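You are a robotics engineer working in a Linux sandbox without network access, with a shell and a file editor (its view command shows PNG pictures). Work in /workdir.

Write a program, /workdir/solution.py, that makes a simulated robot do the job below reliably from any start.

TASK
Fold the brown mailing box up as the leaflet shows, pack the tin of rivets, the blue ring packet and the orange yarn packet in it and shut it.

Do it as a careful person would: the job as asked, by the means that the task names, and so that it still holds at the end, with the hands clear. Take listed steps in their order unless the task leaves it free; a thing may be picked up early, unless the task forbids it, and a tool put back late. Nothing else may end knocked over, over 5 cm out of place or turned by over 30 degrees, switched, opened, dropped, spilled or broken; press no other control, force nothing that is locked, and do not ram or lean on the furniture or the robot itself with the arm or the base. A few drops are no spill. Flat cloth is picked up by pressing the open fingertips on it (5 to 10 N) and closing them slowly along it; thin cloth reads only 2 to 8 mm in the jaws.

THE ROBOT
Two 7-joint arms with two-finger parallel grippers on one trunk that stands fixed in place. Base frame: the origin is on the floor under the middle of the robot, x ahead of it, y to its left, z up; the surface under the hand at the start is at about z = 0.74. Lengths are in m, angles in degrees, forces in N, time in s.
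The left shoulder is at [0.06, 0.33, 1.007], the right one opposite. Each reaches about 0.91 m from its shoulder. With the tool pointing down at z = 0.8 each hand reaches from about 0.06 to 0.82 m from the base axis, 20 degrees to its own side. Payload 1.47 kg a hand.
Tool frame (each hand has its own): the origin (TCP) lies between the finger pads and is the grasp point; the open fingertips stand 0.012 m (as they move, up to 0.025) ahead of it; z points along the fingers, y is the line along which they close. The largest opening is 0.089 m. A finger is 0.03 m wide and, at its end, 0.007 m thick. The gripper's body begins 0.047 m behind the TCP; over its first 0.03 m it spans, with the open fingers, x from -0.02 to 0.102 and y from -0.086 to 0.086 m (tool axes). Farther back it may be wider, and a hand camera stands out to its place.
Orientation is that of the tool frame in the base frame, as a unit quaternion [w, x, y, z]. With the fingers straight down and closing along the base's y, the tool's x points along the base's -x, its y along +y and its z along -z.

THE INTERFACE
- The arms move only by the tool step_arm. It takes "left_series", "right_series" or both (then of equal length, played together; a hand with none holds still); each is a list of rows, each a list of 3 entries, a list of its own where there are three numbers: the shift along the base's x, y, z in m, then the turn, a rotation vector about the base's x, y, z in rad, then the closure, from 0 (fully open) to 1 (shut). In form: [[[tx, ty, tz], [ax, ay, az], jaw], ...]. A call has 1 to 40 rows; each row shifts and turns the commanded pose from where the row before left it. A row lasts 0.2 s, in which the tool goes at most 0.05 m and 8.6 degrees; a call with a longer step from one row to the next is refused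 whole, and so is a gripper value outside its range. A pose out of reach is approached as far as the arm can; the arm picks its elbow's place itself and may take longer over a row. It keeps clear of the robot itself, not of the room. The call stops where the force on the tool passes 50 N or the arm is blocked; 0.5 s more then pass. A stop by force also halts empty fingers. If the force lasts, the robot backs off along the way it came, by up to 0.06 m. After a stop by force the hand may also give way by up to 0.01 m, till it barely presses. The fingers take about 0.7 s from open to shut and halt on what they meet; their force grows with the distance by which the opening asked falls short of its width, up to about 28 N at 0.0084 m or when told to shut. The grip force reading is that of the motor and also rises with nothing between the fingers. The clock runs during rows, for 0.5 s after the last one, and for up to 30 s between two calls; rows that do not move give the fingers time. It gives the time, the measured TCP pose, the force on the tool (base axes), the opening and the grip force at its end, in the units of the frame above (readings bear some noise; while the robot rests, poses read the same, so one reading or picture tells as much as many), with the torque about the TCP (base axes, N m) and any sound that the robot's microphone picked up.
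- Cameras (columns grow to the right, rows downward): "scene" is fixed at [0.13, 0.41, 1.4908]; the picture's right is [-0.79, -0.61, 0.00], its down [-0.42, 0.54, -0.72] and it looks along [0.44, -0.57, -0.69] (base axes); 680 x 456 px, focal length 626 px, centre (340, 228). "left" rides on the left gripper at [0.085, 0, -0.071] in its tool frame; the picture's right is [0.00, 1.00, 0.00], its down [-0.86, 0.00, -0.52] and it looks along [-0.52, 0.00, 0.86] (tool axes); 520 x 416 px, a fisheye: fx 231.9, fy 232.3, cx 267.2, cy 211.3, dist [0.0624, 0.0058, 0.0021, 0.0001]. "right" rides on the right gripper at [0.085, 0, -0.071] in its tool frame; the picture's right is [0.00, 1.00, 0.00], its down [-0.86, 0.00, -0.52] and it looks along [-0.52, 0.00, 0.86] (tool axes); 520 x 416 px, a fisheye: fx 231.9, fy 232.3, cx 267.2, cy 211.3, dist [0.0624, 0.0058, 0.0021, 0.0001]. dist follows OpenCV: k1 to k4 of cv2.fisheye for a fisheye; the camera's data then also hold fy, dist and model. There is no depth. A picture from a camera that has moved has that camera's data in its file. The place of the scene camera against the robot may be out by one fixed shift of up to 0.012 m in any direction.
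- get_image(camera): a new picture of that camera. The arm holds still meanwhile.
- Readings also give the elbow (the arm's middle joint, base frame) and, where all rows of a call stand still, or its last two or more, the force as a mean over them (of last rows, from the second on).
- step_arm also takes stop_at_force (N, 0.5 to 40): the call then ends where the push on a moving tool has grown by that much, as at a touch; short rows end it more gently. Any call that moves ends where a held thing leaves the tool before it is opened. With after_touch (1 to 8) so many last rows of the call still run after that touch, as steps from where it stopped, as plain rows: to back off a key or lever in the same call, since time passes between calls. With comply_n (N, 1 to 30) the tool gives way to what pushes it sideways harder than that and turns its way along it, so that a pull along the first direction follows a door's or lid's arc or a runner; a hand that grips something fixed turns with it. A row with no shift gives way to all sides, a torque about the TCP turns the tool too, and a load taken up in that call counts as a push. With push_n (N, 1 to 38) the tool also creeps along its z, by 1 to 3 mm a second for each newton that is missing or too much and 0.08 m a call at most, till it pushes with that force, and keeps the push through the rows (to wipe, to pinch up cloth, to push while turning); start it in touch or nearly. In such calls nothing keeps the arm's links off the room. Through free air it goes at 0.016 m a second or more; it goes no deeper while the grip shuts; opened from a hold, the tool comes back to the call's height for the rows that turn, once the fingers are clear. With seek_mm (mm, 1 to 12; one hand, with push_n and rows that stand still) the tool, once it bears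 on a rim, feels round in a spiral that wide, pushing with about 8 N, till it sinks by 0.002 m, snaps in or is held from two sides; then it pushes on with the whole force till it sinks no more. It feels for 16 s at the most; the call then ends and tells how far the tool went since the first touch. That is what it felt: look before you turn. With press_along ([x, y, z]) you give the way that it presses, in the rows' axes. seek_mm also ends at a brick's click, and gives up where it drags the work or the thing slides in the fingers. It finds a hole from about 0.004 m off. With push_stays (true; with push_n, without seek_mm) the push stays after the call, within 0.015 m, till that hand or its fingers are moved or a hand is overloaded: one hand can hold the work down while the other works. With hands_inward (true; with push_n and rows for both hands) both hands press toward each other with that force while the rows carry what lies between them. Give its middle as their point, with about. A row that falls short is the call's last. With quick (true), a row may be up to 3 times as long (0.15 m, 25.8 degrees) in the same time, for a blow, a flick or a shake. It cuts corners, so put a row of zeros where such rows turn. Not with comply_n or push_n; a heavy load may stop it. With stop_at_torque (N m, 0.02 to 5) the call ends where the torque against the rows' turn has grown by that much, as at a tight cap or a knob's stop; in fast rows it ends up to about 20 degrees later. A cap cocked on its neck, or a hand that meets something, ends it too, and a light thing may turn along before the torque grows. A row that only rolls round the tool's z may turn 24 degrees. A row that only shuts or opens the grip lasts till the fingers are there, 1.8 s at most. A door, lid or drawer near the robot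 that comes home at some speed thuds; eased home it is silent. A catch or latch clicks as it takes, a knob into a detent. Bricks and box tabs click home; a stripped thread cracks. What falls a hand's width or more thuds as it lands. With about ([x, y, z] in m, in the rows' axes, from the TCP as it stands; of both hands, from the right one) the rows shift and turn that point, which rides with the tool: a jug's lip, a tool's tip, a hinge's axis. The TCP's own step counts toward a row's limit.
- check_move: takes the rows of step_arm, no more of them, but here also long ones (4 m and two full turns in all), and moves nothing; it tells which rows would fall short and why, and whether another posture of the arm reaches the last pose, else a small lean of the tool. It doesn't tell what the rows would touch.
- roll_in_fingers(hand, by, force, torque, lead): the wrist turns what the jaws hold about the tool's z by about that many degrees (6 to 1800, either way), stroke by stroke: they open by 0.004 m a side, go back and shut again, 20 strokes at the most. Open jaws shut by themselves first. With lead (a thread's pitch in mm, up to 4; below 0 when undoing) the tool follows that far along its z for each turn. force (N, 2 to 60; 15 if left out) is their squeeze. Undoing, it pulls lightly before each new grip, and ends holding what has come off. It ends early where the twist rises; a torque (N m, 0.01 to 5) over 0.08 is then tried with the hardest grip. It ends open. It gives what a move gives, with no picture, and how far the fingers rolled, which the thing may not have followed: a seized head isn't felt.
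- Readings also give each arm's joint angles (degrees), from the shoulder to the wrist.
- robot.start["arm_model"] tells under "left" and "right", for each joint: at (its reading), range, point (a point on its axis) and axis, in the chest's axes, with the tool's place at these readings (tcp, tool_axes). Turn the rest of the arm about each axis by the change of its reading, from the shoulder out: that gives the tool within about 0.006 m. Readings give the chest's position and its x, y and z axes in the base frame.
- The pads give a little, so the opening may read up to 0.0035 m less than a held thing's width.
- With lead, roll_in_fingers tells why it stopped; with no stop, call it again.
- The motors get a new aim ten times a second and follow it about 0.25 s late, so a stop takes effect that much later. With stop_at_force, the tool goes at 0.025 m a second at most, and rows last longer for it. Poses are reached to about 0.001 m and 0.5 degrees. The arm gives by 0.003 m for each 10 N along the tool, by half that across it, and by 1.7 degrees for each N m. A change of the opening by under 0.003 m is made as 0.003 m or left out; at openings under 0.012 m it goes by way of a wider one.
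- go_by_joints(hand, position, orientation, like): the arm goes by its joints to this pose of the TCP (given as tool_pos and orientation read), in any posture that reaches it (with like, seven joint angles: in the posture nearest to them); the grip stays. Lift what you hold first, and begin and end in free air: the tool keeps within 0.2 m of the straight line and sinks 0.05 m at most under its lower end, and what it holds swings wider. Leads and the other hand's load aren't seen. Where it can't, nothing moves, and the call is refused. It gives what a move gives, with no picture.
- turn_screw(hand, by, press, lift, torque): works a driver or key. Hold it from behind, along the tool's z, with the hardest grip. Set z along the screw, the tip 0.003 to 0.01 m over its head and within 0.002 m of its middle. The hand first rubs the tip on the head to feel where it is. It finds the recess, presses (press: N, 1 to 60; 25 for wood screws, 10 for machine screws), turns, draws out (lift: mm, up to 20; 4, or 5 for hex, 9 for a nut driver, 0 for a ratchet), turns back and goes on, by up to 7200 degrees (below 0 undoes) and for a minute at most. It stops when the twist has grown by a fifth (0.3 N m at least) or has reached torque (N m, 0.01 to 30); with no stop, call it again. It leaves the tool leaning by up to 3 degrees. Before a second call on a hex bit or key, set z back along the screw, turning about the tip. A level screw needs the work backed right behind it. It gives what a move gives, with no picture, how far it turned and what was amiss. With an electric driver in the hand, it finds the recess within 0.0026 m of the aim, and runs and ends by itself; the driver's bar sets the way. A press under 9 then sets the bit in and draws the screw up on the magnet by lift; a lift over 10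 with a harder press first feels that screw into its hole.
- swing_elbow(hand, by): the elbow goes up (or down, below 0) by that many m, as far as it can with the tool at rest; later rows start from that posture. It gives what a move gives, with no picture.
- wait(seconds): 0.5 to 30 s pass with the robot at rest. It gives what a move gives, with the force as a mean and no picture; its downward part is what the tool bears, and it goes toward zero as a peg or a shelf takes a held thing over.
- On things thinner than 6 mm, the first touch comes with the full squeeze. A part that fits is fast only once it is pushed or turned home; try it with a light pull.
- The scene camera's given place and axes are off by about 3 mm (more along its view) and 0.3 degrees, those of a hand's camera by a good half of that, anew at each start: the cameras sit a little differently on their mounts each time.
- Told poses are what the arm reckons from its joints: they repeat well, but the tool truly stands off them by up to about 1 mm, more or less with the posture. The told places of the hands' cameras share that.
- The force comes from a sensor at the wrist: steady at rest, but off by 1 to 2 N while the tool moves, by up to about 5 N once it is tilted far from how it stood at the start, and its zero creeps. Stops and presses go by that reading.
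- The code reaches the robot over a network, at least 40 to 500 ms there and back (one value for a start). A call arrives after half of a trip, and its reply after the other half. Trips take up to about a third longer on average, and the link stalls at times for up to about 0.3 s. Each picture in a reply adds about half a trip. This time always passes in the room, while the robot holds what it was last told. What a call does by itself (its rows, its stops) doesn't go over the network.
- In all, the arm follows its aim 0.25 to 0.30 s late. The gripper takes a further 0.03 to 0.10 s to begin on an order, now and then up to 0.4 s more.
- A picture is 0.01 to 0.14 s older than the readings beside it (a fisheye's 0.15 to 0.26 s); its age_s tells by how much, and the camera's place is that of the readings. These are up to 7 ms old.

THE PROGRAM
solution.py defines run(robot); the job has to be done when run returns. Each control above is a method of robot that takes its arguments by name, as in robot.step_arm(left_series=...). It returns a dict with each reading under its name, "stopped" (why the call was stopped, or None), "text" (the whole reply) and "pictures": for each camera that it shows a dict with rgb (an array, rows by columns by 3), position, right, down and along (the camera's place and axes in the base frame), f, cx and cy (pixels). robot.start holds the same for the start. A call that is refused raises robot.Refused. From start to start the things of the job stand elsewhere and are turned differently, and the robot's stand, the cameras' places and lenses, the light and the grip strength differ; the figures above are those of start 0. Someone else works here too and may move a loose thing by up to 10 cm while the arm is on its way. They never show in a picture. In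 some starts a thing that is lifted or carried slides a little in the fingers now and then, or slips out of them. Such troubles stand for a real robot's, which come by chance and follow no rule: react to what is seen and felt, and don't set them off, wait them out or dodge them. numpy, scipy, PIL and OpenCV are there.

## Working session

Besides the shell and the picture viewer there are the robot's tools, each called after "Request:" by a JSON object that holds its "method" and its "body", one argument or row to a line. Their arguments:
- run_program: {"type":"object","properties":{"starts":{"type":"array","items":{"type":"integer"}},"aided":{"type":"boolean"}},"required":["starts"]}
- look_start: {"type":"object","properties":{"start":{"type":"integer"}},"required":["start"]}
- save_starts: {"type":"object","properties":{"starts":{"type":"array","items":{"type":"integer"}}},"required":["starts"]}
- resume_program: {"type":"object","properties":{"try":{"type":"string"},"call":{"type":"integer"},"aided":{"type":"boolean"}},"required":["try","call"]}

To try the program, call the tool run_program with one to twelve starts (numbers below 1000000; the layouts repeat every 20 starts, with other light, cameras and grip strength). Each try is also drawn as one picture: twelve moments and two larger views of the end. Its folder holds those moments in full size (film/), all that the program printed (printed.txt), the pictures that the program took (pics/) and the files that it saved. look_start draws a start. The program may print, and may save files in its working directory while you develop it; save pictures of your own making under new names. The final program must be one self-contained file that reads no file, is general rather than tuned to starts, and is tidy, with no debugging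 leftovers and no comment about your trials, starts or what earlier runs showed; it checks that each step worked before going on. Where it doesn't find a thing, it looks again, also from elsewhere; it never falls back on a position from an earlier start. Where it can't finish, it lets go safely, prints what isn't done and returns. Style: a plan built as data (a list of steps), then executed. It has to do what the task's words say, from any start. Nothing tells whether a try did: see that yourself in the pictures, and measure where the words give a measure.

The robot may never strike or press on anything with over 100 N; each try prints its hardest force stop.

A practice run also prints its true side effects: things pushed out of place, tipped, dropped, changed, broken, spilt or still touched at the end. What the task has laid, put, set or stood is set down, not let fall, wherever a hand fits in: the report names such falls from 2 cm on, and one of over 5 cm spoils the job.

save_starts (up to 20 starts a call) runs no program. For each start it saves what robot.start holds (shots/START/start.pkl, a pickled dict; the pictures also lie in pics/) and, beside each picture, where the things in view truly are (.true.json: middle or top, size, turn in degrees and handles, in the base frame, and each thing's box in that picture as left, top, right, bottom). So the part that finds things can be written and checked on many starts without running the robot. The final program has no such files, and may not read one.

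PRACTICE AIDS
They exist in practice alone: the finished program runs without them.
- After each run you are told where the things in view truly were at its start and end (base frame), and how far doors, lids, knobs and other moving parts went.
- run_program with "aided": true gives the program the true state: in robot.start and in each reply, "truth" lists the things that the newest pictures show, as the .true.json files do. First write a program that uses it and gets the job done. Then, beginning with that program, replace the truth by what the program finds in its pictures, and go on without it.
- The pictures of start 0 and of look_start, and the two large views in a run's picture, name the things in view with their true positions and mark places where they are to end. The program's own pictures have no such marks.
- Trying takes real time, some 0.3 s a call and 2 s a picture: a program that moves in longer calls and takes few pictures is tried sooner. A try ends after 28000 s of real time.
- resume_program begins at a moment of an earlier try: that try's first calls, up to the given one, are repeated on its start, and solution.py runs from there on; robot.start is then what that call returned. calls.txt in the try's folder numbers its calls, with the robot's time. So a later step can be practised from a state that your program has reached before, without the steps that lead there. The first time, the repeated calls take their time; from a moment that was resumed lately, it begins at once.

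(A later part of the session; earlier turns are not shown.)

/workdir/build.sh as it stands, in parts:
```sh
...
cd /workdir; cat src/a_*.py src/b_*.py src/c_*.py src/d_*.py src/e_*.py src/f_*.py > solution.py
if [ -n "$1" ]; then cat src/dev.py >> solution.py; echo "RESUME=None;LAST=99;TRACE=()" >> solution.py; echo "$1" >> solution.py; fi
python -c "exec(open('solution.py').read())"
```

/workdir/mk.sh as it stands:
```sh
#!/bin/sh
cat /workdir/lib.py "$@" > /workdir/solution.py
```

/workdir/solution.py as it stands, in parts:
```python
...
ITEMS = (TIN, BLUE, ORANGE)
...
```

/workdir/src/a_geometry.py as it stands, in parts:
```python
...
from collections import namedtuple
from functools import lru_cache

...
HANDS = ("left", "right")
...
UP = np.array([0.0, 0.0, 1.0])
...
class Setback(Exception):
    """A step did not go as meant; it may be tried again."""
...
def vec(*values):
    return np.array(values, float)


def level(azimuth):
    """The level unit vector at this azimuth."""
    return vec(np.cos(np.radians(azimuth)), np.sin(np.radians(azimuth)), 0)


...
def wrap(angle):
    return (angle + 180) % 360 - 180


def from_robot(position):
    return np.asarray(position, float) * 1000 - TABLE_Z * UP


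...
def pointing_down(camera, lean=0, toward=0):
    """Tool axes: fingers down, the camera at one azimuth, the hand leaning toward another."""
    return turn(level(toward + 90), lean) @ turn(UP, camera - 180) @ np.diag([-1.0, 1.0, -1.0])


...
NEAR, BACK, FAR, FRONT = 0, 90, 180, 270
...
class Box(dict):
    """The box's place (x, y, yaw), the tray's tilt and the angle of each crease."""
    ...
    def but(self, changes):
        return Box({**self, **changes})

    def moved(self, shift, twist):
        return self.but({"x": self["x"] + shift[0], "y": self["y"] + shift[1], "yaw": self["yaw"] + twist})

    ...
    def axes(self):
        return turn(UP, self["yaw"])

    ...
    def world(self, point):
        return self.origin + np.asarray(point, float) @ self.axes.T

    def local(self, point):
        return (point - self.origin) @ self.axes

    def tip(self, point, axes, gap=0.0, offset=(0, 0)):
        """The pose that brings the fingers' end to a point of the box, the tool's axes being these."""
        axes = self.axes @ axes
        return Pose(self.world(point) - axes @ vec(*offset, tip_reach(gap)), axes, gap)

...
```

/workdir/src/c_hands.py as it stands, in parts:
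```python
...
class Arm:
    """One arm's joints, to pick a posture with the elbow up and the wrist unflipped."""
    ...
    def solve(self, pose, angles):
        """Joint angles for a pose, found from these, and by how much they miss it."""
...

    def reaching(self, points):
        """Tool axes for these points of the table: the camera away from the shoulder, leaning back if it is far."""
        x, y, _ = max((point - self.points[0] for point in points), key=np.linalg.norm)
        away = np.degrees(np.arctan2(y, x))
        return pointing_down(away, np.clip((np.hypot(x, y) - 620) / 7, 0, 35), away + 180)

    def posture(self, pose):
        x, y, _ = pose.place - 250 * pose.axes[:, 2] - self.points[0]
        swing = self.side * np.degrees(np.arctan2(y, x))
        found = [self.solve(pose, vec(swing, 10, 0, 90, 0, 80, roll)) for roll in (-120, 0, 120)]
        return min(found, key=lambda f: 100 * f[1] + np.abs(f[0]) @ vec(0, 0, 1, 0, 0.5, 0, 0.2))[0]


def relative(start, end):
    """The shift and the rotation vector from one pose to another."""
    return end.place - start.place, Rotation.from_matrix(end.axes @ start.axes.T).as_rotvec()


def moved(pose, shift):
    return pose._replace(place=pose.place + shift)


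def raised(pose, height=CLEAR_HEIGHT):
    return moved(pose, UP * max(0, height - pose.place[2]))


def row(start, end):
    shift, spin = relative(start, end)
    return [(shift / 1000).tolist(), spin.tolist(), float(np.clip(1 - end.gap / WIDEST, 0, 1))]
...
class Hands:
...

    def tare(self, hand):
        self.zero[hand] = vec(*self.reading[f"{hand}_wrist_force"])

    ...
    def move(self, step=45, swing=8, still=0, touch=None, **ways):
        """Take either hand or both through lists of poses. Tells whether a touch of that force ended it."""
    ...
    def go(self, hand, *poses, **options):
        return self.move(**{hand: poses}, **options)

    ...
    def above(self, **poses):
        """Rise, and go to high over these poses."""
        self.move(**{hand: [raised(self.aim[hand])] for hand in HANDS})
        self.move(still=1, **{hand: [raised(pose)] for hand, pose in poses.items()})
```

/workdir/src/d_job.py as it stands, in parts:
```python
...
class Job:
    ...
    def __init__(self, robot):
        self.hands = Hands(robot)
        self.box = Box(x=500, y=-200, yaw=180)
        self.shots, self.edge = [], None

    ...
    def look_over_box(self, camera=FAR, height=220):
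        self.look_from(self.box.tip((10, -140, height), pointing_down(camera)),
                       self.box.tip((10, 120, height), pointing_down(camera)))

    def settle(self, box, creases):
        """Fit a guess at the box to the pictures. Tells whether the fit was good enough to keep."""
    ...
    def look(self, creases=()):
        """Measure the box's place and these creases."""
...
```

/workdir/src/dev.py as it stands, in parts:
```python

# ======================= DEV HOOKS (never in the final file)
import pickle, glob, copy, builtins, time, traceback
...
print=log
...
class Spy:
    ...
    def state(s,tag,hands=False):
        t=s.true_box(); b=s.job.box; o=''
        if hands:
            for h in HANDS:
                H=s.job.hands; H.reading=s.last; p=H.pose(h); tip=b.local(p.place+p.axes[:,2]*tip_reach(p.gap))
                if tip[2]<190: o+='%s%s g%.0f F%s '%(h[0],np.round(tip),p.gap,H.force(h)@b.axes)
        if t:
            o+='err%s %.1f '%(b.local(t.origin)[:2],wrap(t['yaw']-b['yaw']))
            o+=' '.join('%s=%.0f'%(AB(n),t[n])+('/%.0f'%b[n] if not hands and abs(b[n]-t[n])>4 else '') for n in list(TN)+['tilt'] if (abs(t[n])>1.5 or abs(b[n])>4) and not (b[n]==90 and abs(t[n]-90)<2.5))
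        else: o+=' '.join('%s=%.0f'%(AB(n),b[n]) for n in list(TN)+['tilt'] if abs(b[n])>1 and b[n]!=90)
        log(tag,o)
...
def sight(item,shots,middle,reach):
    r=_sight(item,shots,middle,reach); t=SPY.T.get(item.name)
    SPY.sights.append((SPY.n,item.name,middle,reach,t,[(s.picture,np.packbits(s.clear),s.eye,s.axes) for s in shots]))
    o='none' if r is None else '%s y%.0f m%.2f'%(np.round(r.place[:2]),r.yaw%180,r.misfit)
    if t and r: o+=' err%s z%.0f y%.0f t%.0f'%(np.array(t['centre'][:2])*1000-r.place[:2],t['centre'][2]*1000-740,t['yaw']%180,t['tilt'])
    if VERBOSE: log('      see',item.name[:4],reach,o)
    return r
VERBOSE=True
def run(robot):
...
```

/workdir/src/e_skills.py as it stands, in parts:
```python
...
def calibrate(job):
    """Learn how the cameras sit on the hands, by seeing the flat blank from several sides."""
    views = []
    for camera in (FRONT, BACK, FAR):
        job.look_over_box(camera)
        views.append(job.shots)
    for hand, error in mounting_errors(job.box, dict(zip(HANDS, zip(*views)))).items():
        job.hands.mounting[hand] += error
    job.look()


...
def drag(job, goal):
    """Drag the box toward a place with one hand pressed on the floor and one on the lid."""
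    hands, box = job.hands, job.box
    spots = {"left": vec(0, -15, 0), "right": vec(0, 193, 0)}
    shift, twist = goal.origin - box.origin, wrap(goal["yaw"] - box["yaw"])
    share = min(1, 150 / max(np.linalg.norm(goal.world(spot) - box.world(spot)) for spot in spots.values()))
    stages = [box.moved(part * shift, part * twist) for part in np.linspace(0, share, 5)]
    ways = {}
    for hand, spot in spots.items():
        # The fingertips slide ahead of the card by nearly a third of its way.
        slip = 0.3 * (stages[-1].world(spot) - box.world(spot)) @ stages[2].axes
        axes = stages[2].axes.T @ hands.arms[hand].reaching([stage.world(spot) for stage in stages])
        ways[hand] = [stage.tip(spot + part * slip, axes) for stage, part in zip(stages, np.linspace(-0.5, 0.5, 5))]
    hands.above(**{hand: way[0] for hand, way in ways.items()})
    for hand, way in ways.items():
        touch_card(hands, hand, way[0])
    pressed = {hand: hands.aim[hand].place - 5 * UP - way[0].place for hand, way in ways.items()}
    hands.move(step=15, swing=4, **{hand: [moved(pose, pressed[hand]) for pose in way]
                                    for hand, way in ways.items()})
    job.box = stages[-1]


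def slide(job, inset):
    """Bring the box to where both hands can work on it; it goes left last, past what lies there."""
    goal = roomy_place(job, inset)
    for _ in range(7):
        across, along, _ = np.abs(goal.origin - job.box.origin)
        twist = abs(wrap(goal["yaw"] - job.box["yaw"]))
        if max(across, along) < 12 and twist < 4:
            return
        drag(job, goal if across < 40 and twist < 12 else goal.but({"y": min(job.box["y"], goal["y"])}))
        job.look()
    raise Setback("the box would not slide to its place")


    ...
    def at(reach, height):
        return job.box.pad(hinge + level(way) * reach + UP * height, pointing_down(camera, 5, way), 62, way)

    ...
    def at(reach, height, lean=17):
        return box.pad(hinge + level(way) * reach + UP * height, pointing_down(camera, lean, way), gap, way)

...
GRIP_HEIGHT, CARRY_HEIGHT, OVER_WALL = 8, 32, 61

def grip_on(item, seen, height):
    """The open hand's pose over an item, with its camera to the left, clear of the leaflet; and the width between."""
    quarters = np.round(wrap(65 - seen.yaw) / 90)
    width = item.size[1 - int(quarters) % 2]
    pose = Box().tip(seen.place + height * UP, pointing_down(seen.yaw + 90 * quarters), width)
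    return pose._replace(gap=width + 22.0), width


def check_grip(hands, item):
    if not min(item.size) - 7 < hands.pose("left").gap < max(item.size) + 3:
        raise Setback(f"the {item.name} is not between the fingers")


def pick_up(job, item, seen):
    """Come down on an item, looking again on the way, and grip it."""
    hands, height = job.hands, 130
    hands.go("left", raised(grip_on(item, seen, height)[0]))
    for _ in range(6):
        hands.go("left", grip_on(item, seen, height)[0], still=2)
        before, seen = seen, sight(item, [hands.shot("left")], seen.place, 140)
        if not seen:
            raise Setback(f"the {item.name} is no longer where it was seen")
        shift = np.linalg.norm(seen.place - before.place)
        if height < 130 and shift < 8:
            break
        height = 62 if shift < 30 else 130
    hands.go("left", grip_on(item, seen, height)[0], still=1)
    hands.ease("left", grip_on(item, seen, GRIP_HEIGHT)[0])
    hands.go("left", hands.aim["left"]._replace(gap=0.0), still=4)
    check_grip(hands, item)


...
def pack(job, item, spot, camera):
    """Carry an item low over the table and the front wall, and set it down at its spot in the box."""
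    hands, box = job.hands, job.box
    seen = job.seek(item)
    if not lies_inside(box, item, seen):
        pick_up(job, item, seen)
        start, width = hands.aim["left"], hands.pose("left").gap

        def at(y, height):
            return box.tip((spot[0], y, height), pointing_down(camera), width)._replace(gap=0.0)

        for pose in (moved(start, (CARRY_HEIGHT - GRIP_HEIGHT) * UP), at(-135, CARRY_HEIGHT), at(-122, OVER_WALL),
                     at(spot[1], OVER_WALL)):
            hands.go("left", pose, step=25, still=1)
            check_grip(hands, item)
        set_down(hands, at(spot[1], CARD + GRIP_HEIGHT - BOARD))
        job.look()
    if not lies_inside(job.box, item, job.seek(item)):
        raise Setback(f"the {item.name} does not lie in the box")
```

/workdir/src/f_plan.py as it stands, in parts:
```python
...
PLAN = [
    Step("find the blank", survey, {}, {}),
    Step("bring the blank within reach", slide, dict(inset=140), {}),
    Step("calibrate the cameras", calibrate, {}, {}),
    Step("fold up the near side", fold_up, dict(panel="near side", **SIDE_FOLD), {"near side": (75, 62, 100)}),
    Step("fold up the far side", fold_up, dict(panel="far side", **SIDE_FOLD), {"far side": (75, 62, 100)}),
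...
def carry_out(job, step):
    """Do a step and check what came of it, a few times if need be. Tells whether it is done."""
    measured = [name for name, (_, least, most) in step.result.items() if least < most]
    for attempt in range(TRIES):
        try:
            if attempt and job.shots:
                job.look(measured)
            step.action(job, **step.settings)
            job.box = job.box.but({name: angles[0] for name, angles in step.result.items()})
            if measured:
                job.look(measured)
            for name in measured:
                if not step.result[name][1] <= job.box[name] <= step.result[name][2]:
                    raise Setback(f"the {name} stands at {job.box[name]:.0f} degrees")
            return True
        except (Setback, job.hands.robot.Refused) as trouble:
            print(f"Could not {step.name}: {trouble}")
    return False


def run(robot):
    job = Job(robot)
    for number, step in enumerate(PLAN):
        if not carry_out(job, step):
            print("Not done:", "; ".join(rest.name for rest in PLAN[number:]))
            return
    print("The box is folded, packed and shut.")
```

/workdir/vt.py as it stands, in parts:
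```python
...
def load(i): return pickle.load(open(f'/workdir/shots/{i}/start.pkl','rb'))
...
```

```bash
cd /workdir && python - <<'E'
def sub(p,*pairs):
    s=open(p).read()
    for a,b in pairs:
        assert a in s,a
        s=s.replace(a,b)
    open(p,'w').write(s)
sub('src/c_hands.py',
('''    def reaching(self, points):
        """Tool axes for these points of the table: the camera away from the shoulder, leaning back if it is far."""
        x, y, _ = max((point - self.points[0] for point in points), key=np.linalg.norm)
        away = np.degrees(np.arctan2(y, x))
        return pointing_down(away, np.clip((np.hypot(x, y) - 620) / 7, 0, 35), away + 180)

    def posture(self, pose):
        x, y, _ = pose.place - 250 * pose.axes[:, 2] - self.points[0]
        swing = self.side * np.degrees(np.arctan2(y, x))
        found = [self.solve(pose, vec(swing, 10, 0, 90, 0, 80, roll)) for roll in (-120, 0, 120)]
        return min(found, key=lambda f: 100 * f[1] + np.abs(f[0]) @ vec(0, 0, 1, 0, 0.5, 0, 0.2))[0]
''','''    def posture(self, pose):
        swing = self.side * self.span(pose.place - 250 * pose.axes[:, 2])[1]
        found = [self.solve(pose, vec(swing, 10, 0, 90, 0, 80, roll)) for roll in (-120, 0, 120)]
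        return min(found, key=lambda f: 100 * f[1] + np.abs(f[0]) @ vec(0, 0, 1, 0, 0.5, 0, 0.2))[0]

    def span(self, point):
        """A point's level distance from the shoulder, and its azimuth."""
        x, y, _ = point - self.points[0]
        return np.hypot(x, y), np.degrees(np.arctan2(y, x))

    def reaching(self, points):
        """Tool axes for these points of the table: the camera away from the shoulder, leaning back if it is far."""
        distance, away = max(map(self.span, points))
        return pointing_down(away, np.clip((distance - 620) / 7, 0, 35), away + 180)

    def overhead(self, pose):
        """A pose raised to a clear height, and drawn toward the shoulder if it would stretch the arm there."""
        pose = raised(pose)
        while self.span(pose.place)[0] > 550 and self.posture(pose)[3] < 40:
            pose = moved(pose, -15 * level(self.span(pose.place)[1]))
        return pose
'''),
('''        self.move(**{hand: [raised(self.aim[hand])] for hand in HANDS})
        self.move(still=1, **{hand: [raised(pose)] for hand, pose in poses.items()})
''','''        self.move(**{hand: [self.arms[hand].overhead(self.aim[hand])] for hand in HANDS})
        self.move(still=1, **{hand: [self.arms[hand].overhead(pose)] for hand, pose in poses.items()})
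'''),
('''    def tare(self, hand):''','''    def grips(self, hand):
        return self.pose(hand).gap > self.aim[hand].gap + 5

    def tare(self, hand):'''))
sub('src/d_job.py',("self.shots, self.edge = [], None","self.shots, self.edge, self.picked_at = [], None, None"))
sub('src/e_skills.py',
('''        job.look_over_box(camera)
        views.append(job.shots)
''','''        job.look_over_box(camera)
        views.append(job.shots)
        if not job.settle(box, ()) or np.linalg.norm(job.box.origin - box.origin) > 15:
            raise Setback("the blank has moved")
'''),
("    views = []\n","    box, views = job.box, []\n"),
('''    shift, twist = goal.origin - box.origin, wrap(goal["yaw"] - box["yaw"])
''','''    shift, twist = goal.origin - box.origin, wrap(goal["yaw"] - box["yaw"])
    if hands.arms["left"].span(box.world(spots["left"]))[0] > 800:
        spots, twist = {"right": vec(0, 15, 0)}, 0
'''),
('one hand pressed on the floor and one on the lid."""','one hand pressed on the floor and one on the lid, if both reach."""'),
('''        drag(job, goal if across < 40 and twist < 12 else goal.but({"y": min(job.box["y"], goal["y"])}))
''','''        waypoint = goal.but({"y": min(max(job.box["y"], -270), goal["y"])})
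        drag(job, goal if across < 40 and twist < 12 else waypoint)
'''),
('''    hands.go("left", raised(grip_on(item, seen, height)[0]))
''','''    hands.above(left=grip_on(item, seen, height), right=job.box.tip((0, 250, 0), pointing_down(FAR)))
'''),
("grip_on(item, seen, height)[0]","grip_on(item, seen, height)"),("grip_on(item, seen, GRIP_HEIGHT)[0]","grip_on(item, seen, GRIP_HEIGHT)"),
("return pose._replace(gap=width + 22.0), width","return pose._replace(gap=width + 22.0)"),
("clear of the leaflet; and the width between.","clear of the leaflet."),
('''    check_grip(hands, item)


def set_down(hands, pose):
    """Lower what the left hand holds till it rests, let go and rise."""
    hands.tare("left")
''','''    check_grip(hands, item)
    job.picked_at = hands.aim["left"]


def set_down(job, pose):
    """Lower what the left hand holds till it rests, let go and rise."""
    hands, job.picked_at = job.hands, None
    hands.tare("left")
'''),
("set_down(hands, at(","set_down(job, at("),
('''        start, width = hands.aim["left"], hands.pose("left").gap
''','''        width = hands.pose("left").gap
'''),
("for pose in (moved(start, (CARRY_HEIGHT - GRIP_HEIGHT) * UP), at(-135, CARRY_HEIGHT), at(-122, OVER_WALL),\n                     at(spot[1], OVER_WALL)):",
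 "for pose in (moved(job.picked_at, (CARRY_HEIGHT - GRIP_HEIGHT) * UP), at(-135, CARRY_HEIGHT),\n                     at(-122, OVER_WALL), at(spot[1], OVER_WALL)):"))
s=open('src/e_skills.py').read()
s+='''

def let_go(job):
    """Put a held item back where it was taken from, and free the hands of anything else."""
    hands = job.hands
    if job.picked_at and hands.grips("left"):
        hands.go("left", raised(hands.aim["left"], 90), raised(job.picked_at, 90), still=1)
        set_down(job, job.picked_at)
    job.picked_at = None
    for hand in filter(hands.grips, HANDS):
        hands.go(hand, hands.aim[hand]._replace(gap=hands.pose(hand).gap + 20), still=3)
    hands.above()
'''
open('src/e_skills.py','w').write(s)
sub('src/c_hands.py',('''        self.move(**{hand: [self.arms[hand].overhead(self.aim[hand])] for hand in HANDS})
        self.move(still=1, **{hand: [self.arms[hand].overhead(pose)] for hand, pose in poses.items()})
''','''        for stop in (self.aim, {**self.aim, **poses}):
            self.move(still=1, **{hand: [self.arms[hand].overhead(pose)] for hand, pose in stop.items()})
'''))
sub('src/f_plan.py',('''            if attempt and job.shots:
                job.look(measured)
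''','''            if attempt:
                let_go(job)
                job.look(measured)
'''),
('''            print("Not done:", "; ".join(rest.name for rest in PLAN[number:]))
            return
''','''            print("Not done:", "; ".join(rest.name for rest in PLAN[number:]))
            with suppress(Setback, robot.Refused):
                let_go(job)
            return
'''))
sub('src/a_geometry.py',("from functools","from contextlib import suppress\nfrom functools"))
sub('src/dev.py',("VERBOSE=True","VERBOSE=False"),("if VERBOSE:","if VERBOSE or r is None or (t and np.abs(np.array(t['centre'][:2])*1000-r.place[:2]).max()>6):"),
("        else: o+=","            o+=''.join(' %s%s'%(i.name[0],np.round(t.local(from_robot(s.T[i.name]['centre']))).astype(int)) for i in ITEMS if i.name in s.T and np.abs(t.local(from_robot(s.T[i.name]['centre']))).max()<100)\n        else: o+="))
E
./build.sh "TRIES=2"; python - <<'E'
exec(open('/workdir/solution.py').read().split('# ======')[0])
import pickle,time
r=pickle.load(open('/workdir/shots/8/start.pkl','rb')); a=Arm('left',r)
for d in (600,650,700,750,800):
    p=Box().tip((60+d*.7,330-d*.714,0),pointing_down(0)); t=time.time(); q=a.overhead(p); print(d,a.span(q.place)[0],a.posture(p)[3],a.posture(q)[3],time.time()-t)
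E
```

```text
600 599.8673936796365 95.51358069602439 84.21558410159581 0.043473005294799805
650 649.8622931052392 78.7481515600709 64.92354879389832 0.042719364166259766
700 684.8571925757425 54.92567153724783 42.73953693373121 0.15006709098815918
750 674.8520920821653 31.070632968561817 50.93465836223653 0.650221586227417
800 679.8469916177719 34.390988966042556 47.12861060724242 1.5987005233764648
```

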